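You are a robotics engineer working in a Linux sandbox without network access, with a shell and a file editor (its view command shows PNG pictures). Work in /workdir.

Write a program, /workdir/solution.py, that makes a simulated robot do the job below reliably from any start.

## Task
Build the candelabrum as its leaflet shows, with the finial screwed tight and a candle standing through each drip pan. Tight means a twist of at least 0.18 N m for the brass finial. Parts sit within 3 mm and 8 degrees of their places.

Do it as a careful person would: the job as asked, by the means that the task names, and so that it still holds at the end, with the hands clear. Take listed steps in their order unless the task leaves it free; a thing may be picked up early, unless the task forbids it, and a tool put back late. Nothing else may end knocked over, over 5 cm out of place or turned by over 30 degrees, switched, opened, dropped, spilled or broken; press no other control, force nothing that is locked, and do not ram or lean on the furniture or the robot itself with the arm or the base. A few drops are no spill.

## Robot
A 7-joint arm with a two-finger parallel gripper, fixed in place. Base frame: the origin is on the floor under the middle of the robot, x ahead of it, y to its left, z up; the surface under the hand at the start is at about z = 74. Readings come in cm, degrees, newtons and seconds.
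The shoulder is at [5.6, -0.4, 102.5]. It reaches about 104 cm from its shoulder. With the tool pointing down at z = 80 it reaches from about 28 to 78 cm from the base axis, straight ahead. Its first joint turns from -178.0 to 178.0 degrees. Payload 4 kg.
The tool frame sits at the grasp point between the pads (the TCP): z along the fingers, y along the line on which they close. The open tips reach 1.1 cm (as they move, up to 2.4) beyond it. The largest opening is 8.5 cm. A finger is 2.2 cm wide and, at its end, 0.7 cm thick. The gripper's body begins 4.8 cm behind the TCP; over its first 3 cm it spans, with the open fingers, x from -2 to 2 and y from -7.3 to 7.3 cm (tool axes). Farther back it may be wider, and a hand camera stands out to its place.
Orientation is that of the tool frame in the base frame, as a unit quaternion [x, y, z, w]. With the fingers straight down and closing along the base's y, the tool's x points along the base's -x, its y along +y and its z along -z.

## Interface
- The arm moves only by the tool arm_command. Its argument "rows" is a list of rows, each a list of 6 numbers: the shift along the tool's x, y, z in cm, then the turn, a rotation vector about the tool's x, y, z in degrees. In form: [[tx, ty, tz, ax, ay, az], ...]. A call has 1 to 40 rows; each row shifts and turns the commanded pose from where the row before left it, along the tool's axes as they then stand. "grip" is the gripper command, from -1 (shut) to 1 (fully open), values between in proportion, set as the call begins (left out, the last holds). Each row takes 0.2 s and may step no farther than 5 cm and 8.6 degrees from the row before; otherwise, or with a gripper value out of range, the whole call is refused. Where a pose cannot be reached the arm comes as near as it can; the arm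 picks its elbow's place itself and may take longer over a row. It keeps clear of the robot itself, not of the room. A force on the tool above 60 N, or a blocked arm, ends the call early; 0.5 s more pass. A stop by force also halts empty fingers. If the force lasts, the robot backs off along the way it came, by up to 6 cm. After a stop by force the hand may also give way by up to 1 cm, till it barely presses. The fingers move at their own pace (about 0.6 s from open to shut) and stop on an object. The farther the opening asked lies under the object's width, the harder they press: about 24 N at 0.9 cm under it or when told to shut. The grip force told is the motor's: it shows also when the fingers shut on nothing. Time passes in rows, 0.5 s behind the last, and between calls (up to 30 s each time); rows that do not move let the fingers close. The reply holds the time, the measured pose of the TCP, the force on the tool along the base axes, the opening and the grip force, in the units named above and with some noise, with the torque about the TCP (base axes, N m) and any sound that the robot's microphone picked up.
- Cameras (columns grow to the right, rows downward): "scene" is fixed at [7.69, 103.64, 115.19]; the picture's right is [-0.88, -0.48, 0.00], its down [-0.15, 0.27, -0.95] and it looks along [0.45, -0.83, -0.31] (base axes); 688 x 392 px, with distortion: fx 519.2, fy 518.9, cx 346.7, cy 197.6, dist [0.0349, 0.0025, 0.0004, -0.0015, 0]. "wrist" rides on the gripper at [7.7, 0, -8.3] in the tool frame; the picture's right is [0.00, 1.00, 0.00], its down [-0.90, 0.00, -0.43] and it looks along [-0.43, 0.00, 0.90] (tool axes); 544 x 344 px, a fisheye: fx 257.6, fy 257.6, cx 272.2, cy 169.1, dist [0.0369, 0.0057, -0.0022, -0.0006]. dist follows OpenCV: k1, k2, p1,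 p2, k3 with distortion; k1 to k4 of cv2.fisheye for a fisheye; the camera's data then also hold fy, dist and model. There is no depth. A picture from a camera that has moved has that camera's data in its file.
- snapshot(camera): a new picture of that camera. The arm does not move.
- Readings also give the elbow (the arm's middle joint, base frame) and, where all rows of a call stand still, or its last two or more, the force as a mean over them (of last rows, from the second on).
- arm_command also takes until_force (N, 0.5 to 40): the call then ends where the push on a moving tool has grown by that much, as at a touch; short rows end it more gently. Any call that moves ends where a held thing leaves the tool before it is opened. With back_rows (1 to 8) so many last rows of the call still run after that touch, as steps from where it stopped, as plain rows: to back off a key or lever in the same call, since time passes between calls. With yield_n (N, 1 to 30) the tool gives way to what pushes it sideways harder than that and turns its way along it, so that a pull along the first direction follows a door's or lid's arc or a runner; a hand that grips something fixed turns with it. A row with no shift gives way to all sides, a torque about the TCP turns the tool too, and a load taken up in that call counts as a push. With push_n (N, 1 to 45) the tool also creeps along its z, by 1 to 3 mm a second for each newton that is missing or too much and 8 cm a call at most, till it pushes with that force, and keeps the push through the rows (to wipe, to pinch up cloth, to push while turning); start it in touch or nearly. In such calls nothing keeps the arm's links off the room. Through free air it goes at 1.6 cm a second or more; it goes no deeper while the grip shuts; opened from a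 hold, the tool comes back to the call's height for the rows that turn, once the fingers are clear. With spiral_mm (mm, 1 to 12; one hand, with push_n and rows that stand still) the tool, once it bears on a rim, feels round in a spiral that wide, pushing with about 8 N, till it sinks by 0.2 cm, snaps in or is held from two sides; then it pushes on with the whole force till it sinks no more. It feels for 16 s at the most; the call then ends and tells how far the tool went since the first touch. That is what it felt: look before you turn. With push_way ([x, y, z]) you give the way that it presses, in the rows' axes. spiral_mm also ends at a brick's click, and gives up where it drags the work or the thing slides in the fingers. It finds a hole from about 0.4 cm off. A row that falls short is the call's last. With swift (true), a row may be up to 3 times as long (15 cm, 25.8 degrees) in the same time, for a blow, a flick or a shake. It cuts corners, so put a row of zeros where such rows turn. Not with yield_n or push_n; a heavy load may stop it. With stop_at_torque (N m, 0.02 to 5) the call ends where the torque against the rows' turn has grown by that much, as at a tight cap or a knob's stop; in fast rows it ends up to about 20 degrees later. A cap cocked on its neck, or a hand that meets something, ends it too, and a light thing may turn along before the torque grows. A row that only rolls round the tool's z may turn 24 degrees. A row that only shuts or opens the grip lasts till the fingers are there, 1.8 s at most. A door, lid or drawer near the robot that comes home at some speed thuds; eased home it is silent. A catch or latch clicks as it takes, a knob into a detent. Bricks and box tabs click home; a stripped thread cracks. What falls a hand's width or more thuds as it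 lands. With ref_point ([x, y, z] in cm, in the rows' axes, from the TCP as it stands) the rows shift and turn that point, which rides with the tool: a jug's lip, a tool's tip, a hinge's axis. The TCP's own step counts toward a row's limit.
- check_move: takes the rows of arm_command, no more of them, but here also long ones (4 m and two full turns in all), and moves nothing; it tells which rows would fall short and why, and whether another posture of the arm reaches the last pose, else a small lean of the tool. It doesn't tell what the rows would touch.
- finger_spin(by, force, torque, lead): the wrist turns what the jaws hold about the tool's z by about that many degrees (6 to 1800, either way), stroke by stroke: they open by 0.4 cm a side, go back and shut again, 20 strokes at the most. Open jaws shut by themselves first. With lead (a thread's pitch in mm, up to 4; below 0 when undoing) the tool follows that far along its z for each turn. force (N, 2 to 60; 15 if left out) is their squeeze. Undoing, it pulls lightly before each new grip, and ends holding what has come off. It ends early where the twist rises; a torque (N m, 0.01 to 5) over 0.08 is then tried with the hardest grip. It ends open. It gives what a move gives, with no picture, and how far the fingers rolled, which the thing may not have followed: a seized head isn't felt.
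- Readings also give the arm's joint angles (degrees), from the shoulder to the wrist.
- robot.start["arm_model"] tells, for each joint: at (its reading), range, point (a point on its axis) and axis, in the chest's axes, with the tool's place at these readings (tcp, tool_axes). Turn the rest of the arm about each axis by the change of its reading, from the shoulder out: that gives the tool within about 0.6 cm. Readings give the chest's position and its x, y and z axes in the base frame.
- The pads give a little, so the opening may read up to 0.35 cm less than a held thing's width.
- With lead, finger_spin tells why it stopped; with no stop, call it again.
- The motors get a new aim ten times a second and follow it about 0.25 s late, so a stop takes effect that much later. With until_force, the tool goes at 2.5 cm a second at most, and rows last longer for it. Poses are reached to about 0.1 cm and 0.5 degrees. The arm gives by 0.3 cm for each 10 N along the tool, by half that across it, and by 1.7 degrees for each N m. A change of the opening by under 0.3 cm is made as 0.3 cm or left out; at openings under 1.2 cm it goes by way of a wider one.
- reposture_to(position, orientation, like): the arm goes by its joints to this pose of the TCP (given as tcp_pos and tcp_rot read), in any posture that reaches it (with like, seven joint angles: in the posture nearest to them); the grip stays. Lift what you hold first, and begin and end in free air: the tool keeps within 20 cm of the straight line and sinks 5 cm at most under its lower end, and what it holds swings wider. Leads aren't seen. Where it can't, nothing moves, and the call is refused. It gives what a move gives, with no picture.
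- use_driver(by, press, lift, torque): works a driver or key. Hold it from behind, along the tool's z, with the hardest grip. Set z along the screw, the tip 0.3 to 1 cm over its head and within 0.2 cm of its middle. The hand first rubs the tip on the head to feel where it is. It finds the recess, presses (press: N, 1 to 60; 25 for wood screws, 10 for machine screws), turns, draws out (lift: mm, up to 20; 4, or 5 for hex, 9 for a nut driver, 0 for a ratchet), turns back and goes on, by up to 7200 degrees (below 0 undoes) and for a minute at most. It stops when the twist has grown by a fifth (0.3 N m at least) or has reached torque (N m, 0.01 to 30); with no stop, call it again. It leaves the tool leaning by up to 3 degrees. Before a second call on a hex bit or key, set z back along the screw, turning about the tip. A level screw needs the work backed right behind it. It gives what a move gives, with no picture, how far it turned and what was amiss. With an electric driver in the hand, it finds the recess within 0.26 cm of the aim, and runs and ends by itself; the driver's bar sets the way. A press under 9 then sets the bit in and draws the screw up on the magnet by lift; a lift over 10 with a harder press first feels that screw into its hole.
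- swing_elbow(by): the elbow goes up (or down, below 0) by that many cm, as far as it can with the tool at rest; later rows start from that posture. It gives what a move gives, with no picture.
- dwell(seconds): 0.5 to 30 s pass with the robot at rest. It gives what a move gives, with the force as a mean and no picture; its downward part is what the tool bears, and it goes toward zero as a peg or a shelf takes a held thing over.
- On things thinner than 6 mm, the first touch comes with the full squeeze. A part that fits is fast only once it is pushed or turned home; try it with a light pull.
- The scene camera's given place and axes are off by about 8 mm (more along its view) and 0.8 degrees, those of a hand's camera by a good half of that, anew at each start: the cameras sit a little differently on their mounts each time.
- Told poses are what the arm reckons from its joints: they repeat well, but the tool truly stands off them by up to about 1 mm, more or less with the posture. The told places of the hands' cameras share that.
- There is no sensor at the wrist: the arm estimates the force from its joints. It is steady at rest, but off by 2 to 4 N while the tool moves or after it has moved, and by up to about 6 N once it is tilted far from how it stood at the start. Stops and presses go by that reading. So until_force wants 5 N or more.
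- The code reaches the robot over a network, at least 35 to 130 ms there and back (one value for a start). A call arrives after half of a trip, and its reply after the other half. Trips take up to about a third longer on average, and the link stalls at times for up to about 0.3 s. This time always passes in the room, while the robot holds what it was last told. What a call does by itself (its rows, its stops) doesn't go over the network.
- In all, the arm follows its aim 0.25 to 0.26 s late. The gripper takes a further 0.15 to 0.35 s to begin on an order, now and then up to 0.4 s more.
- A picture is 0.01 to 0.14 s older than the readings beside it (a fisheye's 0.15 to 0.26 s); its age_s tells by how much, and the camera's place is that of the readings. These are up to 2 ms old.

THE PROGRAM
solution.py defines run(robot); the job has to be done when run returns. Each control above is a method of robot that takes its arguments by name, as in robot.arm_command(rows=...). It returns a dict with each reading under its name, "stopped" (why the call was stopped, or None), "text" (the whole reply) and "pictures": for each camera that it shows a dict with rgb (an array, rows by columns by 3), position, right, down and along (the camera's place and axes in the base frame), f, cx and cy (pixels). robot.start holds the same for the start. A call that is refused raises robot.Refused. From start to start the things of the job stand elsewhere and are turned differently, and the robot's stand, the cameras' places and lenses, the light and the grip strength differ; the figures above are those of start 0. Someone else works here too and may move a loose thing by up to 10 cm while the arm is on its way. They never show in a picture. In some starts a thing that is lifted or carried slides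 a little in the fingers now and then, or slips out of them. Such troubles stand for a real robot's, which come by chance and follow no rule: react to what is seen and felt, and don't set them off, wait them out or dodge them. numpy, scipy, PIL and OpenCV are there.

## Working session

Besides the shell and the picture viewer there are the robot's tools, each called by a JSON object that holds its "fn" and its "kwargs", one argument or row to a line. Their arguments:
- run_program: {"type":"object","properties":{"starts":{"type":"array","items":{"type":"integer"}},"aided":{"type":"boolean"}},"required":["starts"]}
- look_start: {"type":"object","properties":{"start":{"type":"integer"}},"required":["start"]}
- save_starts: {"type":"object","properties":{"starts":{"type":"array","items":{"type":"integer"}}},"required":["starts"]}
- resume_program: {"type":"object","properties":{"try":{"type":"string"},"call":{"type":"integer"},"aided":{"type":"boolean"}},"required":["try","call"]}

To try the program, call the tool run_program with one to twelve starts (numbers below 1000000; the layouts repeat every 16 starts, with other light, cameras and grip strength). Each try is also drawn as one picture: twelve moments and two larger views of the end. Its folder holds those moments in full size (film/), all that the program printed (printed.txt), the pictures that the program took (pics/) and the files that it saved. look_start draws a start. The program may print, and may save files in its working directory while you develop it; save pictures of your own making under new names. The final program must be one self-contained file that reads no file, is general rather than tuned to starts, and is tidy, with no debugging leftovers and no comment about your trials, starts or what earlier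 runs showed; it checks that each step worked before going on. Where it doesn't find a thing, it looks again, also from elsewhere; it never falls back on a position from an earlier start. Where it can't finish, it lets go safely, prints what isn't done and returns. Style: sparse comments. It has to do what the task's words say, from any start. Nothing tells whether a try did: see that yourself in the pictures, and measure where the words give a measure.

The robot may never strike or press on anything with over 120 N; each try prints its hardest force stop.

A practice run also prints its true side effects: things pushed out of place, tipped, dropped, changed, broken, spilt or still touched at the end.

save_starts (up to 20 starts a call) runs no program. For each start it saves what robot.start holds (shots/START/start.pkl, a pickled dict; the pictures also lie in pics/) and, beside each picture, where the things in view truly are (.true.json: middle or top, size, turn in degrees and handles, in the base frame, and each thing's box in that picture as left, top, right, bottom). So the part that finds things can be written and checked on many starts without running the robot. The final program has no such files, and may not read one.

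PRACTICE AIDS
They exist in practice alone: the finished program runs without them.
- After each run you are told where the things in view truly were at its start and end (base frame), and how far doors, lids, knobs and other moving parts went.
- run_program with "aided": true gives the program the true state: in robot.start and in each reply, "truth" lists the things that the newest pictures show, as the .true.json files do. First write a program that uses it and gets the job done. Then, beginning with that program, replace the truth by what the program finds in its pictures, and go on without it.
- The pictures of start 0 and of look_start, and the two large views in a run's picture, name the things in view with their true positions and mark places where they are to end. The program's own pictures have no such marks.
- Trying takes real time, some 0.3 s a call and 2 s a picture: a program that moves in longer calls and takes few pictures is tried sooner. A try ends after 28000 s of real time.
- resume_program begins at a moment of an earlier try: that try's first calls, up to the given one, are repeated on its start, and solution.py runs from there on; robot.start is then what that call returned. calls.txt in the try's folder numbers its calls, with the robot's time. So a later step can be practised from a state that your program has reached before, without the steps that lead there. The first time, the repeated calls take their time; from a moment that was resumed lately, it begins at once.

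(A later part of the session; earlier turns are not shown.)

{"fn": "resume_program", "kwargs": {
  "try": "030_start81",
  "call": 437
}}

```text
start 81: the program ran to its end; ended at 1543 s after 154 calls; force stops 0; side effects: none; picture: runs/031_start81/film.png
truly, at the start (base frame, cm): marble base middle [62.9, 4.6, 83.7], turned 174.0 degrees; blue glass stem middle [69.4, -8.5, 77.3], turned 25.0 degrees; brass arm hub middle [60.8, -9.4, 75.6], turned 89.0 degrees; blue glass crown middle [45.3, 14.2, 76.0], turned -169.0 degrees; brass candle arm middle [57.3, 18.1, 75.1], turned -13.0 degrees; glass drip pan middle [31.3, -28.0, 75.0], turned -106.0 degrees; short yellow candle middle [53.7, 30.8, 80.7], turned -92.0 degrees; brass candle arm middle [54.0, 41.2, 77.3], turned -6.0 degrees; glass drip pan middle [63.9, -26.9, 75.0], turned -8.0 degrees; short yellow candle middle [59.7, 30.6, 80.7], turned -92.0 degrees; brass candle arm middle [46.0, 30.0, 76.7], turned -118.0 degrees; glass drip pan middle [49.2, -25.5, 75.0], turned 127.0 degrees; short yellow candle middle [65.7, 30.4, 80.7], turned -92.0 degrees; brass candle arm middle [85.5, 43.6, 75.1], turned -124.0 degrees; glass drip pan middle [62.8, -18.5, 75.0], turned 171.0 degrees; short yellow candle middle [71.7, 30.2, 80.7], turned -92.0 degrees
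truly, at the end (base frame, cm): marble base middle [62.9, 4.6, 83.7], turned 174.0 degrees; blue glass stem middle [62.9, 4.6, 81.7], turned 56.0 degrees; brass arm hub middle [62.9, 4.6, 86.6], turned 84.0 degrees; blue glass crown middle [62.9, 4.6, 90.2], turned 136.0 degrees; brass candle arm middle [63.6, 11.1, 88.7], turned 84.0 degrees; glass drip pan middle [31.3, -28.0, 75.0], turned -106.0 degrees; short yellow candle middle [53.7, 30.8, 80.7], turned -92.0 degrees; brass candle arm middle [62.2, -1.9, 88.7], turned -96.0 degrees; glass drip pan middle [63.9, -26.9, 75.0], turned -8.0 degrees; short yellow candle middle [59.7, 30.6, 80.7], turned -92.0 degrees; brass candle arm middle [69.4, 3.9, 88.7], turned -6.0 degrees; glass drip pan middle [49.2, -25.5, 75.0], turned 127.0 degrees; short yellow candle middle [65.7, 30.4, 80.7], turned -92.0 degrees; brass candle arm middle [56.4, 5.3, 88.7], turned 174.0 degrees; glass drip pan middle [62.8, -18.5, 75.0], turned 171.0 degrees; short yellow candle middle [71.7, 30.2, 80.7], turned -92.0 degrees
7, -14.7, 75.6, -91.9]
elbow: [32.71, 6.92, 134.29]
chest position: [0.0, 0.0, 102.49]
chest axes: [[1.0, 0.0, 0.0], [0.0, 1.0, 0.0], [0.0, 0.0, 1.0]]
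fingers rolled: 2.0
strokes: 2
stopped: the twist at the wrist rose to the torque asked for
open - [0.26, 0.22, 0.32, 0.43, 0.32, 0.23, 0.41, 0.35, 0.3, 0.21, 0.38, 0.13] mean of last 0.291 o 4.24 g 0.0
open + [0.27, 0.22, 0.1, 0.23, 0.18, 0.35, 0.16, 0.32, 0.3, 0.17, 0.21, 0.3] mean of last 0.249 o 4.24 g 0.1
open - [0.26, 0.36, 0.23, 0.26, 0.33, 0.24, 0.22, 0.24, 0.3, 0.57, 0.25, 0.19] mean of last 0.292 o 4.24 g 0.1
grip 2.72 23.5 [0.0, 0.29, 0.31] [11.5, 39.9, 13.7, 66.6, -9.0, 74.7, -59.5]
shut + [0.49, 0.41, 0.39, 0.6, 0.52, 0.35, 0.26, 0.36, 0.33, 0.24, 0.52, 0.34] mean of last 0.365 o 2.72 g 23.8
grip 4.44 0.2 [0.0, 0.12, 0.16] [15.6, 40.5, 22.2, 66.8, -14.6, 75.5, -91.7]
open - [0.07, 0.23, 0.33, 0.13, 0.31, 0.07, 0.18, 0.25, 0.15, 0.23, 0.3, 0.16] mean of last 0.206 o 4.44 g 0.2
grip 2.72 23.6 [-0.28, -0.01, 0.15] [11.4, 40.1, 13.8, 66.2, -8.9, 75.1, -59.6]
shut + [0.43, 0.36, 0.37, 0.32, 0.54, 0.35, 0.37, 0.24, 0.47, 0.35, 0.22, 0.44] mean of last 0.372 o 2.72 g 24.0
grip 4.52 0.0 [-0.06, -0.16, 0.27] [15.6, 40.4, 22.2, 67.0, -14.7, 75.2, -91.6]
grip 2.72 23.8 [-0.06, 0.01, 0.3] [15.6, 40.4, 22.2, 67.0, -14.7, 75.2, -91.6]
shut - [0.11, 0.02, 0.1, 0.08, 0.2, 0.21, 0.1, -0.1, -0.05, 0.1, 0.2, 0.17, 0.14, 0.31, 0.36, 0.1, 0.14, 0.05, 0.04, 0.16, 0.22, 0.22, 0.31, 0.2] mean of last 0.167 o 2.76 g 24.0
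grip 4.44 0.0 [-0.16, 0.15, 0.27] [11.3, 40.0, 13.7, 66.3, -9.1, 75.1, -59.5]
open + [0.22, 0.3, 0.31, 0.37, 0.18, 0.25, 0.15, 0.27, 0.27, 0.29, 0.1, 0.25] mean of last 0.22 o 4.44 g 0.0
grip 2.76 24.3 [0.18, 0.09, 0.2] [15.4, 40.6, 22.1, 66.4, -14.7, 75.9, -91.5]
shut - [0.19, 0.05, 0.12, 0.17, 0.15, 0.02, 0.06, 0.21, 0.22, 0.23, 0.11, 0.11] mean of last 0.139 o 2.76 g 23.6
grip 4.48 0.1 [0.11, 0.12, 0.18] [11.6, 39.8, 13.8, 66.6, -8.9, 74.7, -60.0]
open + [0.31, 0.28, 0.01, 0.15, 0.3, 0.19, 0.2, 0.22, 0.38, 0.36, 0.2, 0.19] mean of last 0.255 o 4.48 g 0.1
0.28 ['fingers rolled: 90.0', 'strokes: 3']
0.28 ['fingers rolled: 90.0', 'strokes: 2']
0.42 ['fingers rolled: 90.0', 'strokes: 2']
0.25 ['fingers rolled: 28.0', 'strokes: 2', 'stopped: the twist at the wrist rose to the torque asked for']
0.22 ['fingers rolled: 1.0', 'strokes: 2', 'stopped: the twist at the wrist rose to the torque asked for']
0.2 ['fingers rolled: 57.0', 'strokes: 4', 'stopped: the twist at the wrist rose to the torque asked for']
```

```bash
cd /workdir; cp /tmp/final_candidate_028.py solution.py; ls runs | tail -2; cat runs/$(ls runs | tail -1)/printed.txt | cut -c1-260
```

```text
030_start87
031_start81
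time: 1186.6
tcp_pos: [62.85, 4.57, 95.29]
tcp_rot: [-0.66, 0.751, 0.001, -0.002]
force: [0.2, -0.7, 0.9]
mean force: [0.24, -0.67, 0.89]
wrist_torque: [0.11, 0.1, 0.3]
opening: 4.24
grasp_force: 0.0
joint angles: [15.6, 40.5, 22.3, 66.7, -14.7, 75.6, -91.9]
elbow: [32.71, 6.92, 134.29]
chest position: [0.0, 0.0, 102.49]
chest axes: [[1.0, 0.0, 0.0], [0.0, 1.0, 0.0], [0.0, 0.0, 1.0]]
fingers rolled: 2.0
strokes: 2
stopped: the twist at the wrist rose to the torque asked for
open - [0.26, 0.22, 0.32, 0.43, 0.32, 0.23, 0.41, 0.35, 0.3, 0.21, 0.38, 0.13] mean of last 0.291 o 4.24 g 0.0
open + [0.27, 0.22, 0.1, 0.23, 0.18, 0.35, 0.16, 0.32, 0.3, 0.17, 0.21, 0.3] mean of last 0.249 o 4.24 g 0.1
open - [0.26, 0.36, 0.23, 0.26, 0.33, 0.24, 0.22, 0.24, 0.3, 0.57, 0.25, 0.19] mean of last 0.292 o 4.24 g 0.1
grip 2.72 23.5 [0.0, 0.29, 0.31] [11.5, 39.9, 13.7, 66.6, -9.0, 74.7, -59.5]
shut + [0.49, 0.41, 0.39, 0.6, 0.52, 0.35, 0.26, 0.36, 0.33, 0.24, 0.52, 0.34] mean of last 0.365 o 2.72 g 23.8
grip 4.44 0.2 [0.0, 0.12, 0.16] [15.6, 40.5, 22.2, 66.8, -14.6, 75.5, -91.7]
open - [0.07, 0.23, 0.33, 0.13, 0.31, 0.07, 0.18, 0.25, 0.15, 0.23, 0.3, 0.16] mean of last 0.206 o 4.44 g 0.2
grip 2.72 23.6 [-0.28, -0.01, 0.15] [11.4, 40.1, 13.8, 66.2, -8.9, 75.1, -59.6]
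shut + [0.43, 0.36, 0.37, 0.32, 0.54, 0.35, 0.37, 0.24, 0.47, 0.35, 0.22, 0.44] mean of last 0.372 o 2.72 g 24.0
grip 4.52 0.0 [-0.06, -0.16, 0.27] [15.6, 40.4, 22.2, 67.0, -14.7, 75.2, -91.6]
grip 2.72 23.8 [-0.06, 0.01, 0.3] [15.6, 40.4, 22.2, 67.0, -14.7, 75.2, -91.6]
shut - [0.11, 0.02, 0.1, 0.08, 0.2, 0.21, 0.1, -0.1, -0.05, 0.1, 0.2, 0.17, 0.14, 0.31, 0.36, 0.1, 0.14, 0.05, 0.04, 0.16, 0.22, 0.22, 0.31, 0.2] mean of last 0.167 o 2.76 g 24.0
grip 4.44 0.0 [-0.16, 0.15, 0.27] [11.3, 40.0, 13.7, 66.3, -9.1, 75.1, -59.5]
open + [0.22, 0.3, 0.31, 0.37, 0.18, 0.25, 0.15, 0.27, 0.27, 0.29, 0.1, 0.25] mean of last 0.22 o 4.44 g 0.0
grip 2.76 24.3 [0.18, 0.09, 0.2] [15.4, 40.6, 22.1, 66.4, -14.7, 75.9, -91.5]
shut - [0.19, 0.05, 0.12, 0.17, 0.15, 0.02, 0.06, 0.21, 0.22, 0.23, 0.11, 0.11] mean of last 0.139 o 2.76 g 23.6
grip 4.48 0.1 [0.11, 0.12, 0.18] [11.6, 39.8, 13.8, 66.6, -8.9, 74.7, -60.0]
open + [0.31, 0.28, 0.01, 0.15, 0.3, 0.19, 0.2, 0.22, 0.38, 0.36, 0.2, 0.19] mean of last 0.255 o 4.48 g 0.1
0.28 ['fingers rolled: 90.0', 'strokes: 3']
0.28 ['fingers rolled: 90.0', 'strokes: 2']
0.42 ['fingers rolled: 90.0', 'strokes: 2']
0.25 ['fingers rolled: 28.0', 'strokes: 2', 'stopped: the twist at the wrist rose to the torque asked for']
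0.22 ['fingers rolled: 1.0', 'strokes: 2', 'stopped: the twist at the wrist rose to the torque asked for']
0.2 ['fingers rolled: 57.0', 'strokes: 4', 'stopped: the twist at the wrist rose to the torque asked for']
```

```bash
cd /workdir; cmp solution.py /tmp/final_candidate_028.py && echo same; wc -l solution.py; ls src; ls runs | tail -20
```

```text
same
2475 solution.py
P3.pkl
cam0.py
dev.py
dv.sh
e1.py
e2.py
e3.py
e4.py
exp_base.py
held.py
hooks.py
lg.sh
lib.py
meas.py
models_param.py
mont.py
old
p1_geometry.py
p2_parts.py
p35_find.py
p3_vision.py
p4_arm.py
p5_plan.py
p6_room.py
p7_stock.py
p8_job.py
sf2.py
shapefit.py
show.py
smoke.py
t1.py
t10.py
t11.py
t12.py
t13.py
t14.py
t15.py
t16.py
t16r.sh
t16s.py
t17.py
t18.py
t19.py
t2.py
t20.py
t21.py
t24.py
t26.py
t27.py
t28.py
t29.py
t3.py
t30.py
t31.py
t32.py
t33.py
t34.py
t35.py
t36.py
t37.py
t4.py
t5.py
t6.py
t7.py
t8.py
t9.py
top.py
x1.py
x2.py
x3.py
x4.py
x5.py
x6.py
027_start69
027_start70
027_start71
029_start69
029_start72
029_start73
029_start74
029_start75
029_start76
029_start77
029_start78
030_start79
030_start80
030_start81
030_start82
030_start83
030_start84
030_start85
030_start87
031_start81
```

```bash
cd /workdir/src; cat p8_job.py
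```

```text
# ---------------------------------------------------------------- deciding what to move

REGRASP = 11.0
PAN_SEAT = shift(CUP, 0, 3.1)


def parking(kind, attitude, spot):
    place = pose((spot - apply(attitude, kind.shape.middle)) * [1, 1, 0]) @ attitude
    return Goal(kind, raised(place, TABLE - apply(place, kind.hull)[:, 2].min()))


def parkings(thing, spot):
    """Ways to put a part down at a spot: upright or so that it turns over, on its side, and as it is turned now."""
    kind = thing.kind
    if kind is ARM:
        turning, lying = [turn(x=20), turn(x=-20)], ARM_SIDES
    else:
        turning = [np.eye(4)] * (kind is not CANDLE)
        lying = [turn(y=72) if kind is PAN else settled(kind, turn(y=90))]
    present = [pose(axes=thing.pose[:3, :3])] * (kind is ARM or 15 < thing.tilt < 165)
    return [[parking(kind, turn(z=yaw) @ attitude, spot) for attitude in attitudes
             for yaw in range(0, 360, 360 if attitude[2, 2] > 0.99 else 30)] for attitudes in (turning, lying, present)]


class Foresight(Stock):
    in_the_way = None

    def from_base(self, thing):
        return np.linalg.norm((thing.centre - self.base.centre)[:2])

    def choose(self, goals):
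        """The next move towards filling the goals, which are all of one kind; None if no such part can be grasped."""
        kind = goals[0].kind
        things = [thing for thing in self.things if thing.kind is kind]
        if not things or self.lacking(BASE):
            raise Trouble(f'the {(BASE if things else kind).name} was not found')
        urgent = self.threatened(goals) if kind is ARM else []
        plans = (self.cheapest([thing], goals) if thing.kind is kind else self.setting_aside(thing) for thing in urgent)
        return next(filter(None, plans), None) or self.cheapest(things, goals)

    def setting_aside(self, thing):
        return self.detour(self.planner(thing), thing, [])[1]

    def threatened(self, goals):
        """The loose parts that could hardly be taken up once the goals are filled."""
        later = [Thing(ARM, goal.place) for goal in goals]
        later += [Thing(PAN, arm.pose @ PAN_SEAT) for arm in [*later, *self.base.riders] if arm.kind is ARM]
        near = [thing for thing in self.things if thing.kind not in (*FIXTURES, CANDLE) and self.from_base(thing) < 25]
        plans = [self.planner(thing, besides=later).best(thing) for thing in near]
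        return [thing for thing, plan in zip(near, plans) if not plan or plan.cost > 6]

    def clearing(self, things):
        """A plan that takes away a loose part next to one of the things."""
        near = [(np.linalg.norm(other.centre - thing.centre), other) for thing in things for other in self.others(thing)]
        plans = (self.setting_aside(other) for distance, other in sorted(near, key=cost_of)
                 if distance < 12 and other.kind not in FIXTURES)
        return next(filter(None, plans), None)

    def uncovering(self, things):
        """Picks out a built-in arm without which one of the things could be grasped, and plans the first move to take it out."""
        if not any(rider.kind is FINIAL for rider in self.base.riders):
            arms = [rider for rider in self.base.riders if rider.kind is ARM]
            self.in_the_way = next((arm for arm in arms for thing in things if self.planner(thing, arm).best(thing)), None)
        return self.undoing()

    def undoing(self):
        """A plan that takes off the arm that is in the way, or first the crown that holds it down."""
        if self.in_the_way not in self.base.riders:
            return None
        part = next((rider for rider in self.base.riders if rider.kind is CROWN), self.in_the_way)
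        plan = self.setting_aside(part)
        if plan:
            self.base.riders.remove(part)
            self.things.append(part)
        return plan

    def dragging(self, thing):
        """How the shut fingertips can get a part into the open, bearing on it or else pushing it from behind; or None."""
        planner, own, balance = self.planner(thing), skin_of([thing]), apply(thing.pose, thing.kind.balance)
        space, ground = planner.space, cKDTree(planner.space.points[:, :2])

        def rubbing(way):
            return (space.tree.query(own + way, distance_upper_bound=0.4)[0] < 1).sum()

        def accessible(tool, back):
            path = [tool, tool, raised(tool, 1), raised(tool, 1) @ shift(z=-back)]
            high = planner.above(path[-1], 0)
            room = min(space.along([*path[1:], high], 0), hand_gap(tool, 0, space.points))
            return room > 0.4 and planner.reaches(high, path[-1], tool)

        def touches(points):
            options = [(abs(lean) / 15 + np.linalg.norm(point - balance) / 1.5,
                        pose(point) @ turn(z=yaw) @ turn(x=180) @ turn(y=lean) @ shift(np.sign(lean), 0, -tip_reach(0)))
                       for point in points for yaw in range(0, 360, 20) for lean in range(-60, 61, 20)]
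            return [(tool, back) for _, tool in sorted(options, key=cost_of) for back in (3, 15)
                    if all(gap(tool, tried)[0] > 1 for tried in self.shunned) and accessible(tool, back)]

        def behind(way):
            point = balance + unit(way) * (((own - balance) @ unit(way)).min() - 1.6)
            return [(tool, back) for tool, back in touches([np.r_[point[:2], TABLE + 0.45]])
                    if hand_gap(tool, 0, own) > 0.2 and tool[:3, 2] @ unit(way) > -0.35]

        ways = [way for length in (4, 9) for way in length * circle(0, 0, 0, 1, 16) if self.bench.inside(thing.centre + way, 5)
                and max(rubbing(t * way) for t in np.linspace(0.1, 1, 10)) <= rubbing(0) + 5]
        ways = sorted(ways, key=lambda way: -np.minimum(ground.query((own + way)[:, :2])[0], 8).mean())[:12]
        around = np.linalg.norm(np.vstack([own, balance])[:, None, :2] - own[:, :2], axis=-1) < 1.35
        heights = (around * own[:, 2]).max(1)
        over_balance = [np.r_[balance[:2], heights[-1]]] * int(around[-1].any())
        on_top = touches([*spread(own[heights[:-1] < own[:, 2] + 0.12], 7), *over_balance])
        rolls = thing.kind is not ARM and 20 < thing.tilt < 160
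        for bearing_down, way in itertools.product((not rolls, rolls), ways):
            for tool, back in on_top if bearing_down else behind(way):
                if space.along([tool, pose(way) @ tool], 0) > 0.3 and accessible(pose(way) @ tool, back):
                    return thing, tool, back, way, bearing_down
        return None

    def cheapest(self, things, goals):
        """A plan for one of the things: first a better lie for any that needs one, else straight to a goal."""
        notes = {}
        planners = [self.planner(thing, notes=notes) for thing in things]
        plans = [[planner.best(thing, goal) for goal in goals] for thing, planner in zip(things, planners)]
        costs = np.array([[plan.cost if plan else 99 for plan in row] for row in plans])
        pairs = list(zip(*linear_sum_assignment(np.minimum(costs, REGRASP + costs / 50))))
        for i, j in pairs:
            if costs[i, j] > REGRASP:
                cost, plan = self.detour(planners[i], things[i], goals if costs[i].min() > REGRASP else [goals[j]])
                if cost < costs[i, j]:
                    return plan
        direct = [plans[i][j] for i, j in pairs if plans[i][j]] or [plan for row in plans for plan in row if plan]
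        return min(direct, key=lambda plan: plan.cost + min(self.from_base(plan.thing), 30) / 4, default=None)

    def detour(self, planner, thing, goals):
        """The best plan that puts a part down elsewhere, with its cost all the way to a goal."""
        kind = thing.kind
        if not planner.best(thing):
            return np.inf, None

        @functools.cache
        def lying_at(parked):
            return Thing(kind, parking(kind, settled(kind, parked.place), apply(parked.place, kind.shape.middle)).place)

        @functools.cache
        def onward(parked, last=False):
            plans = (planner.best(lying_at(parked), goal) for goal in (turning if last else goals or [None]))
            return min((plan.cost + (onward(plan.goal) + 2 if last else 0) for plan in plans if plan), default=np.inf)

        for spot in self.free_spots(planner, thing.centre):
            turning, lying, present = parkings(thing, spot)
            orders = (lying, turning, present) if kind is ARM else (turning, lying, present)
            for last, targets in itertools.product((False, True), orders):
                plans = list(filter(None, (planner.best(thing, goal) for goal in targets)))
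                options = [(plan.cost + onward(plan.goal, last) + 2, plan) for plan in plans[::1 + last]]
                if any(np.isfinite(cost) for cost, _ in options):
                    return min(options, key=cost_of)
        return np.inf, None


# ---------------------------------------------------------------- handling parts

SLIDE = np.array([0.35, 0.35, 5.0, 5.0])
PEGGED, ENTERED = (ARM, CANDLE), 1.5


class Handling(Foresight):
    misheld = False

    def holding(self):
        return abs(self.hand.opening - self.handle.width) < 0.6 and self.hand.reading['grasp_force'] > 8

    def fit_in_hand(self, view, hold):
        twin = Thing(self.held.kind, view.tool @ hold)
        axes = axes_from(twin.pose[:3, :3] @ self.handle.frame[:3, 2], view.tool[:3, 1])
        twin.allow([0.04, 0.025, 0.025, 0.4, 0.2, 1.0], axes, apply(twin.pose, self.handle.centre))
        fit([twin], [view], self.things)
        twin.quality = quality(twin)
        return twin

    def slid(self, slides):
        """The holds after slides: two shifts along the pads, a swivel between them and a roll, each in units of SLIDE."""
        centre, axis = apply(self.grasped, self.handle.centre), self.grasped[:3, :3] @ self.handle.frame[:3, 2]
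        aside, along, swivel, roll = (slides * SLIDE).T[..., None]
        turns = Rotation.from_rotvec(swivel * [0, 1, 0], degrees=True)
        turns = turns * Rotation.from_rotvec(roll * axis * bool(self.held.kind.fold), degrees=True)
        moves = np.tile(np.eye(4), (len(slides), 1, 1))
        moves[:, :3, :3] = turns.as_matrix()
        moves[:, :3, 3] = centre - turns.apply(centre) + aside * [1, 0, 0] + along * [0, 0, 1]
        return moves @ self.grasped

    def likely_slides(self, view, scope):
        """The slides that best bring the held part's outline onto edges."""
        edges = Edges(Thing(self.held.kind, view.tool @ self.grasped), view, self.members(), 2)
        layers = np.dstack([view.rgb.astype(np.float32), view.material(self.held.kind.sheen)])
        rng = np.random.default_rng(0)
        slides = 1.2 * scope * rng.normal(size=(1, 4000, 4))
        for blur, step in ((2.0, 0.25), (1.2, 0.15), (0.7, 0.08), (0.7, 0.04), (0.7, 0)):
            places = view.tool @ self.slid(slides.reshape(-1, 4))
            pixels = view.project(edges.local @ places[:, :3, :3].transpose(0, 2, 1) + places[:, None, :3, 3])
            soft = cv2.GaussianBlur(layers, (0, 0), blur)
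            inner, outer = (sample(soft, pixels + side * (0.5 + blur) * edges.across) for side in (-1, 1))
            slope = np.linalg.norm((inner - outer)[..., :3], axis=-1) / np.sqrt((inner + outer)[..., :3].mean(-1) / 2 + 20)
            merit = (np.minimum(slope / 4, 1) ** 0.7 * np.maximum(1 + 1.5 * (inner - outer)[..., 3] * edges.rim, 0.3)).sum(1)
            merit = np.log(merit + 0.1).reshape(slides.shape[:2]) - 0.015 * ((slides / scope) ** 2).sum(-1)
            if blur == 2.0:
                best = slides[0, np.argsort(-merit[0])[:150]]
                best = best[[(np.linalg.norm(best[:k] - slide, axis=1) > 0.6).all() for k, slide in enumerate(best)]][:10]
            else:
                best = slides[np.arange(len(slides)), merit.argmax(1)]
            slides = best[:, None] + step * rng.normal(size=(len(best), 100, 4)) * (np.arange(100) > 0)[:, None]
        return best

    def refit_held(self, view):
        """Finds how the part sits in the fingers: as it was taken, unless it clearly shows to have slid."""
        load, view.load = view.load, None
        steady = self.fit_in_hand(view, self.grasped)
        options = [(steady.quality + 0.07, steady)]
        for scope, enough in ((np.ones(4), 0.85), (np.array([1.5, 1.5, 5, 1.5]), 0.42)):
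            if max(options, key=cost_of)[0] < enough:
                slides = self.likely_slides(view, scope)
                for slide, hold in zip(slides, self.slid(slides)):
                    twin = self.fit_in_hand(view, hold)
                    options.append((twin.quality - min(0.012 * slide @ slide, 0.12), twin))
        best, view.load = max(options, key=cost_of)[1], load
        if best.quality > 0.25:
            self.hold = inverse(view.tool) @ best.pose
            self.held.pose = load.pose = best.pose
        return best.quality

    def pick(self, plan):
        hand, thing = self.hand, plan.thing
        planned, others = thing.pose, self.others(thing)

        def grasp(back=0.0):
            return thing.pose @ inverse(plan.hold) @ shift(z=-back)

        self.shunned.append(grasp())
        self.travel([self.planner().above(grasp(plan.back), plan.opening), grasp(plan.back), grasp()])
        hand.grip(plan.opening)
        high = self.watch()
        refit(thing, [high], others, 0.2, (3, 2))
        self.go(grasp(plan.back))
        self.way_out = [grasp(plan.back)]
        self.go(grasp(5.0), 1.5)
        if refit(thing, [high, self.watch()], others, 0.3, (5, 3, 2)) < POOR or gap(planned, thing.pose)[0] > 1.5:
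            self.forget(thing)
            raise Trouble(f'the {thing.kind.name} does not lie as it seemed to', [thing.centre])
        self.go(grasp(3.5), 1.0)
        if hand.move(grasp(), 0.4, until_force=9) and gap(hand.tool, grasp())[0] > 0.35:
            self.forget(thing)
            raise Trouble(f'the fingers met something on their way to the {thing.kind.name}', [thing.centre])
        hand.grip(0)
        self.things, self.held, self.handle, self.hold = others, thing, plan.handle, inverse(hand.tool) @ thing.pose
        self.hold[1, 3] -= apply(self.hold, plan.handle.centre)[1]
        self.grasped = self.hold
        if not self.holding():
            self.held = None
            hand.grip(plan.opening)
            raise Trouble(f'the fingers missed the {thing.kind.name}', [thing.centre])
        self.way_out, self.misheld = lift_path(hand.tool, plan.lift, plan.back)[1:], False
        self.withdraw()

    def drag(self, thing, tool, back, way, bearing_down):
        hand, before = self.hand, raised(tool, 1) @ shift(z=-back)
        self.shunned.append(tool)
        self.travel([self.planner().above(before, 0), before, tool])
        self.watch()
        hand.grip(0)
        self.go(before)
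        self.way_out = [before]
        self.go(raised(tool, 1), 0.4, until_force=9)
        hand.move(raised(tool, -0.9 * bearing_down), 0.1, until_force=6)
        if bearing_down:
< truncated lines 274-399 >
...if pegged else goal.last_bit) and (attempt or not pegged):
            self.urge(goal, self.grope)
        if goal.last_bit < self.height_over(goal) < (ENTERED if pegged else goal.slide - 0.8):
            self.urge(goal, self.rock)

    def urge(self, goal, means):
        before = self.height_over(goal)
        means(goal)
        if goal.last_bit < self.height_over(goal) < before - 0.3:
            self.hand.move(goal.raised(self.hand.tool, 0.15))
            self.lower(goal)

    def at_home(self, goal):
        """Whether the held part is as far down as it should be, and not beside its place or askew."""
        place = inverse(goal.place) @ self.hand.tool @ self.hold
        least = 0.3 if goal.screwed else -0.7
        return least < place[2, 3] < goal.last_bit and np.hypot(*place[:2, 3]) < 0.9 and angle_between(place[:3, 2], UP) < 15

    def put(self, goal, near):
        planner, hand, hold = self.planner(), self.hand, self.hold
        vantage = self.vantage(goal, near)
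        high = planner.above(vantage, hand.opening, self.load)
        self.travel([high, vantage, self.aim(goal, goal.slide, near), self.aim(goal, 0, near)])
        self.sight(goal)
        for attempt in range(2):
            if gap(hold, self.hold)[0] > 2.5 or gap(hold, self.hold)[1] > 14:
                self.misheld = attempt > 0
                raise Trouble(f'the {goal.kind.name} has slid in the fingers')
            vantage = self.vantage(goal, near)
            if attempt or gap(hand.tool, vantage)[0] > 1.5:
                self.go(vantage, 1.5)
                self.sight(goal)
            self.go(self.aim(goal, goal.slide + 1.8, near), 1.0)
            self.settle(self.aim(goal, goal.slide + 0.6, near))
            self.way_out = [self.aim(goal, goal.slide + 1.8, near)]
            self.lower(goal)
            if not goal.host:
                return
            self.coax(goal, attempt)
            felt, felt_hold = self.at_home(goal), self.hold
            clearly = goal.kind is not CANDLE and self.refit_held(self.look()) > GOOD
            if self.at_home(goal) and (felt or clearly):
                return
            if felt and not clearly and goal.kind is not ARM:
                self.hold = felt_hold
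                return
            self.way_out.insert(0, goal.raised(hand.tool, max(self.way_out[0][2, 3] - 1.2 - hand.tool[2, 3], 0)))
            self.withdraw()
        self.misheld = True
        raise Trouble(f'the {goal.kind.name} does not go home', [goal.place[:3, 3]])

    def let_go(self):
        thing, hand = self.held, self.hand
        thing.pose = hand.tool @ self.hold
        hand.grip(self.handle.width + 1.2)
        self.held, self.way_out, self.shunned = None, [hand.tool @ shift(z=-5)], []
        return thing

    def destination(self, goals):
        """The goal that the held part can best be brought to, else a place on the table, and its pose there."""
        planner, thing = self.planner(), self.held
        spots = (sum(parkings(thing, spot), []) for spot in self.free_spots(planner, thing.centre))
        for targets in itertools.chain([goals], spots):
            options = [(*planner.placing(goal, self.handle.width, self.hold, self.hand.joints), goal) for goal in targets]
            cost, near, goal = min(options, key=cost_of, default=(np.inf, None, None))
            if np.isfinite(cost):
                return goal, near
        raise Trouble(f'there is no place to put the {thing.kind.name} down')


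# ---------------------------------------------------------------- the job

TWIST, PITCH = 0.28, 1.25
SETBACKS = (Trouble, ValueError, LookupError)
SAG = spun(np.eye(4), (0, 2, 0), (0, 0, -PEG / 2))


class Job(Handling):
    tight = False

    def steps(self):
        base = self.base
        yield [Goal(STEM, shift(z=4.4), 15.0, 1.0, base)]
        yield [Goal(HUB, shift(z=11.0), 8.4, 0.8, base)]
        hub = next(rider for rider in base.riders if rider.kind is HUB)
        yield [Goal(ARM, turn(z=a) @ shift(SOCKET, 0, 3.2), PEG, 0.3, hub) for a in (0, 90, 180, 270)]
        yield [Goal(CROWN, shift(z=14.25), 5.15, 1.0, base)]
        yield [Goal(FINIAL, shift(z=18.25), 1.2, 1.0, base)]
        arms = [rider for rider in base.riders if rider.kind is ARM]
        yield [Goal(PAN, PAN_SEAT, 0.7, 0.3, arm) for arm in arms]
        yield [Goal(CANDLE, shift(CUP, 0, 1.65), 3.6, 1.3, arm) for arm in arms]

    def rider_at(self, goal):
        alike = (rider for rider in self.base.riders if rider.kind is goal.kind)
        return next((rider for rider in alike if gap(rider.pose, goal.place)[0] < 1.5), None)

    def open_goals(self):
        """What is left of the first step that is not done."""
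        left = ([goal for goal in goals if not self.rider_at(goal) or goal.screwed and not self.tight] for goals in self.steps())
        return next(filter(None, left), [])

    def seen_at(self, goal, views, least=FAIR):
        """How much too high a part shows at a goal, or None if the views do not show it there."""
        others = [member for member in self.members() if member is not self.rider_at(goal)]
        others = [Thing(member.kind, member.pose) for member in others]
        rest = goal.place @ SAG if goal.kind is ARM else goal.place
        parts = [Thing(goal.kind, raised(rest, height)) for height in (0, 0.7)]
        for part in parts:
            fit([part.allow([0.04, 0.04, 0.08, 0.5, 0.5, 1.0], about=part.pose[:3, 3])], views, others, (5, 4, 2.5, 2))
            part.quality = quality(part)
        part = parts[1] if parts[1].quality > parts[0].quality + 0.1 else parts[0]
        aside = np.linalg.norm((part.pose - rest)[:2, 3])
        return part.pose[2, 3] - rest[2, 3] if part.quality > least and aside < 0.3 and part.tilt < 7 else None

    def seated(self, goal, views, least=FAIR):
        """Whether the views show a part at the goal; if so it counts as built in from now on."""
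        self.refit_base(views)
        height = self.seen_at(goal, views, least)
        there = height is not None and -0.5 < height < (1.3 if goal.screwed else 0.3)
        rider = self.rider_at(goal)
        if rider and not there:
            self.base.riders.remove(rider)
        if there and not rider:
            self.base.riders.append(Thing(goal.kind, goal.place @ SAG if goal.kind is ARM else goal.place))
        return there

    def astray(self, goal, views):
        """Looks for a part that has come to rest over or just beside its place; if there is one, it counts as loose."""
        asides = [0 * UP, *circle(0, 0, 0, 0.8, 6 * (goal.kind in (PAN, CANDLE, FINIAL)))]
        places = [pose(aside + height * UP) @ goal.place for height in np.arange(0.6, goal.slide + 0.2, 0.8) for aside in asides]
        places += [spun(pose(aside) @ goal.place, tip * np.cross(UP, aside), apply(goal.place, PAN.anchor))
                   for aside in asides[1:] for tip in (25, 50) if goal.kind is PAN]
        parts = [Thing(goal.kind, place) for place in places]
        for part in parts:
            fit([part.allow([0.3, 0.3, 0.3, 4, 4, 4])], views[:1], self.things)
            part.quality = quality(part)
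        for part in sorted(parts, key=lambda part: -part.quality)[:3]:
            if self.lacking(goal.kind) and refit(part, views, self.things, 0.3) > GOOD and not overlaps(part, self.things):
                above = [rider for rider in self.base.riders if rider.kind is CANDLE and gap(rider.pose, part.pose)[0] < 4]
                self.base.riders = [rider for rider in self.base.riders if rider not in above]
                self.things += [part, *above]

    def spin(self, by, torque):
        """Turns the finial between the fingers; tells whether the twist rose as high as asked."""
        stopped = self.hand.do('finger_spin', by=by, force=15, torque=torque, lead=PITCH)
        self.held, self.way_out = None, [self.hand.tool @ shift(z=-5)]
        return bool(stopped) and 'torque asked' in stopped

    def screw(self, goal):
        """Spins the finial down its thread till it is tight."""
        for turns in range(9):
            torque = TWIST if turns < 6 else 0.75 * TWIST
            firm = self.spin(1080, torque)
            if firm:
                # The twist is read with some noise, so the finial gets a firmer pull and must then hold the twist again.
                self.spin(120, 1.5 * TWIST)
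                firm = self.spin(90, torque)
            view = self.look()
            self.refit_base([view])
            height = self.seen_at(goal, [view], POOR)
            if height is None:
                raise Trouble('the finial does not show on the rod', [goal.place[:3, 3]])
            if firm and height < 0.35:
                self.tight = self.seated(goal, [view], POOR)
                return
            if firm or turns > 2 and height > 0.7:
                break
        self.unscrew(goal)

    def unscrew(self, goal):
        """Takes off a finial that has bound or will not take."""
        hand = self.hand
        for _ in range(3):
            hand.do('finger_spin', by=-1080, force=30, lead=-PITCH)
            if hand.reading['grasp_force'] > 8:
                break
        hand.grip(0)
        self.handle, self.way_out = HANDLES[FINIAL][0], [hand.tool @ shift(z=-5)]
        if hand.move(hand.tool @ shift(z=-1.5), 0.1, until_force=7) or not self.holding():
            hand.grip(self.handle.width + 1.6)
        else:
            self.base.riders = [rider for rider in self.base.riders if rider.kind is not FINIAL]
            self.held = Thing(FINIAL, hand.tool @ self.hold)
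        raise Trouble('the finial does not screw down', [goal.place[:3, 3]])

    def return_to_finial(self, goal):
        hand, handle = self.hand, HANDLES[FINIAL][0]
        hold = inverse(handle.frame @ handle.styles[len(LEANS) // 2, 0, 0])
        cost, place = self.planner(self.rider_at(goal)).placing(goal, handle.width, hold, hand.joints)
        if not np.isfinite(cost):
            raise Trouble('the finial cannot be reached from above')
        self.hold = self.grasped = hold
        self.travel([self.planner().above(self.aim(goal, 6, place), 4.4), self.aim(goal, 6, place), self.aim(goal, 0, place)])
        hand.grip(handle.width + 1.6)
        self.go(self.aim(goal, 6, place))
        view = self.watch()
        self.refit_base([view])
        height = self.seen_at(goal, [view], POOR)
        if height is None:
            raise Trouble('the finial does not show on the rod', [goal.place[:3, 3]])
        self.way_out = [self.aim(goal, 6, place)]
        self.settle(self.aim(goal, 3.5, place))
        self.go(self.aim(goal, max(height, 0), place), 0.4, until_force=9)

    def advance(self, goals):
        """Makes one move with one part."""
        if not self.held and self.rider_at(goals[0]):
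            self.return_to_finial(goals[0])
            return self.screw(goals[0])
        if self.held:
            goals = [goal for goal in goals if goal.kind is self.held.kind and not (self.handle.spare or self.misheld)]
        else:
            plan = self.undoing() or self.choose(goals) or self.make_room(goals[0].kind)
            self.pick(plan)
            goals = [plan.goal]
        goal, near = self.destination(goals)
        self.put(goal, near)
        if goal.screwed:
            return self.screw(goal)
        thing = self.let_go()
        self.withdraw()
        view = self.look()
        if not goal.host and refit(thing, [view], self.things, 0.4) > GOOD:
            self.things.append(thing)
        elif not goal.host:
            self.take_stock([thing.centre])
        elif not self.seated(goal, [view]):
            raise Trouble(f'the {goal.kind.name} does not sit right', [goal.place[:3, 3]])

    def recover(self, trouble, setbacks):
        """Finds out how things stand after a step has failed for so many times in a row."""
        leads, self.in_the_way = trouble.leads, None
        if self.held and not self.holding():
            leads.insert(0, self.hand.tool[:3, 3] * [1, 1, 0] + (TABLE + 2) * UP)
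            self.held = None
        self.withdraw()
        goals = [goal for goal in self.open_goals() if self.lacking(goal.kind) or self.rider_at(goal)]
        if goals and not self.lacking(BASE) and any(np.linalg.norm((lead - self.base.centre)[:2]) < 16 for lead in leads):
            views = self.views_of(apply(self.base.pose, (0, 0, 14)))
            leads += self.check(views)
            for goal in goals * (not self.lacking(BASE)):
                if not self.seated(goal, views):
                    self.astray(goal, views)
                    # Glare or a pale ground weakens a match; it will do if the part shows nowhere beside its place.
                    if self.lacking(goal.kind):
                        self.seated(goal, views, POOR)
        if setbacks % 3 == 2 and not leads:
            leads = self.survey(4 * setbacks % 26 - 13)
        self.take_stock(leads)

    def inspect(self):
        """Looks the finished piece over; a part that is not in its place counts as loose again."""
        views = self.views_of(apply(self.base.pose, (0, 0, 14)))
        leads = self.check(views)
        if not leads:
            leads = [goal.place[:3, 3] for goals in self.steps() for goal in goals
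                     if goal.kind in (PAN, CANDLE) and not self.seated(goal, views, POOR)]
        if leads:
            raise Trouble('the finished piece does not look right', leads)

    def build(self):
        moves, setbacks, trouble = collections.Counter(), 0, Trouble('nothing has been seen yet')
        while True:
            moves[len(self.base.riders)] += 1
            if moves[len(self.base.riders)] > 24:
                raise trouble or Trouble('no move leads further')
            try:
                if trouble:
                    self.recover(trouble, setbacks)
                    trouble = None
                elif self.open_goals():
                    self.advance(self.open_goals())
                    setbacks = 0
                else:
                    return self.inspect()
            except SETBACKS as setback:
                trouble, setbacks = Trouble(str(setback), getattr(setback, 'leads', ())), setbacks + 1

    def retire(self):
        """Puts down what is held, as gently as still can be, and takes the hand away."""
        for _ in range(3):
            try:
                if self.held and self.holding():
                    self.advance([])
                return self.rise(self.planner())
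            except SETBACKS:
                continue


def run(robot):
    job = Job(robot)
    try:
        job.build()
    except Trouble as trouble:
        job.retire()
        missing = [f'{KIT[kind] - count} {kind.name}' for kind in KIT if kind not in FIXTURES
                   for count in [sum(rider.kind is kind for rider in job.base.riders)] if count < KIT[kind]]
        print(f'Not finished, as {trouble}. Not in place: {", ".join(missing) or "nothing"}. Finial tight: {job.tight}.')
```

```bash
cd /workdir/src; cat x6.py; cat dv.sh; cat ../build.sh; cat ../runs/031_start81/printed.txt
```

```text
import numpy as np
def run(robot):
    print(robot.start['text'])
    def sweep(label, step, n):
        out = []
        for _ in range(n):
            r = robot.arm_command(rows=[[0, 0, 0, 0, 0, step / 3]] * 3 + [[0] * 6] * 2)
            out.append(r['wrist_torque'][2])
        print(label, np.round(out, 2).tolist(), 'mean of last', round(float(np.mean(out[n // 3:])), 3), 'o', r['opening'], 'g', r['grasp_force'])
    def grip(g):
        for _ in range(2): r = robot.arm_command(rows=[[0] * 6] * 3, grip=g)
        print('grip', r['opening'], r['grasp_force'], r['wrist_torque'], r['joint angles'])
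    sweep('open -', -3, 12); sweep('open +', 3, 12); sweep('open -', -3, 12)
    grip(-1); sweep('shut +', 3, 12); grip(0.05)
    sweep('open -', -3, 12); grip(-1); sweep('shut +', 3, 12); grip(0.05)
    grip(-1); sweep('shut -', -1.5, 24); grip(0.05); sweep('open +', 3, 12)
    grip(-1); sweep('shut -', -3, 12); grip(0.05); sweep('open +', 3, 12)
    for torque in (0.28, 0.28, 0.42, 0.25, 0.22, 0.2):
        r = robot.finger_spin(by=90, force=15, torque=torque, lead=1.25)
        print(torque, [l for l in r['text'].split('\n') if 'rolled' in l or 'stop' in l or 'strokes' in l])
#!/bin/bash
# dv.sh MAX_TROUBLES [state file] [python settings]
cd /workdir/src; echo -e "\nMAX_TROUBLES=$1; RESUME='$2'; $3" > /tmp/cfg.py; ../build.sh lib.py; ../build.sh ../solution.py hooks.py /tmp/cfg.py x4.py; python -m py_compile ../solution.py && echo built; python -m pyflakes lib.py 2>/dev/null
#!/bin/bash
# usage: build.sh out [extra files]
cd /workdir/src; out=$1; shift
cat $(ls p[0-9]*_*.py | sort -t_ -k1.2,1.2 -k1.3,1.3 | python -c "
import sys,re
n=[l.strip() for l in sys.stdin]
print(' '.join(sorted(n,key=lambda f:re.match(r'p(\d+)',f).group(1).ljust(2,'0'))))") "$@" > $out
time: 1186.6
tcp_pos: [62.85, 4.57, 95.29]
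tcp_rot: [-0.66, 0.751, 0.001, -0.002]
force: [0.2, -0.7, 0.9]
mean force: [0.24, -0.67, 0.89]
wrist_torque: [0.11, 0.1, 0.3]
opening: 4.24
grasp_force: 0.0
joint angles: [15.6, 40.5, 22.3, 66.7, -14.7, 75.6, -91.9]
elbow: [32.71, 6.92, 134.29]
chest position: [0.0, 0.0, 102.49]
chest axes: [[1.0, 0.0, 0.0], [0.0, 1.0, 0.0], [0.0, 0.0, 1.0]]
fingers rolled: 2.0
strokes: 2
stopped: the twist at the wrist rose to the torque asked for
open - [0.26, 0.22, 0.32, 0.43, 0.32, 0.23, 0.41, 0.35, 0.3, 0.21, 0.38, 0.13] mean of last 0.291 o 4.24 g 0.0
open + [0.27, 0.22, 0.1, 0.23, 0.18, 0.35, 0.16, 0.32, 0.3, 0.17, 0.21, 0.3] mean of last 0.249 o 4.24 g 0.1
open - [0.26, 0.36, 0.23, 0.26, 0.33, 0.24, 0.22, 0.24, 0.3, 0.57, 0.25, 0.19] mean of last 0.292 o 4.24 g 0.1
grip 2.72 23.5 [0.0, 0.29, 0.31] [11.5, 39.9, 13.7, 66.6, -9.0, 74.7, -59.5]
shut + [0.49, 0.41, 0.39, 0.6, 0.52, 0.35, 0.26, 0.36, 0.33, 0.24, 0.52, 0.34] mean of last 0.365 o 2.72 g 23.8
grip 4.44 0.2 [0.0, 0.12, 0.16] [15.6, 40.5, 22.2, 66.8, -14.6, 75.5, -91.7]
open - [0.07, 0.23, 0.33, 0.13, 0.31, 0.07, 0.18, 0.25, 0.15, 0.23, 0.3, 0.16] mean of last 0.206 o 4.44 g 0.2
grip 2.72 23.6 [-0.28, -0.01, 0.15] [11.4, 40.1, 13.8, 66.2, -8.9, 75.1, -59.6]
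shut + [0.43, 0.36, 0.37, 0.32, 0.54, 0.35, 0.37, 0.24, 0.47, 0.35, 0.22, 0.44] mean of last 0.372 o 2.72 g 24.0
grip 4.52 0.0 [-0.06, -0.16, 0.27] [15.6, 40.4, 22.2, 67.0, -14.7, 75.2, -91.6]
grip 2.72 23.8 [-0.06, 0.01, 0.3] [15.6, 40.4, 22.2, 67.0, -14.7, 75.2, -91.6]
shut - [0.11, 0.02, 0.1, 0.08, 0.2, 0.21, 0.1, -0.1, -0.05, 0.1, 0.2, 0.17, 0.14, 0.31, 0.36, 0.1, 0.14, 0.05, 0.04, 0.16, 0.22, 0.22, 0.31, 0.2] mean of last 0.167 o 2.76 g 24.0
grip 4.44 0.0 [-0.16, 0.15, 0.27] [11.3, 40.0, 13.7, 66.3, -9.1, 75.1, -59.5]
open + [0.22, 0.3, 0.31, 0.37, 0.18, 0.25, 0.15, 0.27, 0.27, 0.29, 0.1, 0.25] mean of last 0.22 o 4.44 g 0.0
grip 2.76 24.3 [0.18, 0.09, 0.2] [15.4, 40.6, 22.1, 66.4, -14.7, 75.9, -91.5]
shut - [0.19, 0.05, 0.12, 0.17, 0.15, 0.02, 0.06, 0.21, 0.22, 0.23, 0.11, 0.11] mean of last 0.139 o 2.76 g 23.6
grip 4.48 0.1 [0.11, 0.12, 0.18] [11.6, 39.8, 13.8, 66.6, -8.9, 74.7, -60.0]
open + [0.31, 0.28, 0.01, 0.15, 0.3, 0.19, 0.2, 0.22, 0.38, 0.36, 0.2, 0.19] mean of last 0.255 o 4.48 g 0.1
0.28 ['fingers rolled: 90.0', 'strokes: 3']
0.28 ['fingers rolled: 90.0', 'strokes: 2']
0.42 ['fingers rolled: 90.0', 'strokes: 2']
0.25 ['fingers rolled: 28.0', 'strokes: 2', 'stopped: the twist at the wrist rose to the torque asked for']
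0.22 ['fingers rolled: 1.0', 'strokes: 2', 'stopped: the twist at the wrist rose to the torque asked for']
0.2 ['fingers rolled: 57.0', 'strokes: 4', 'stopped: the twist at the wrist rose to the torque asked for']
```

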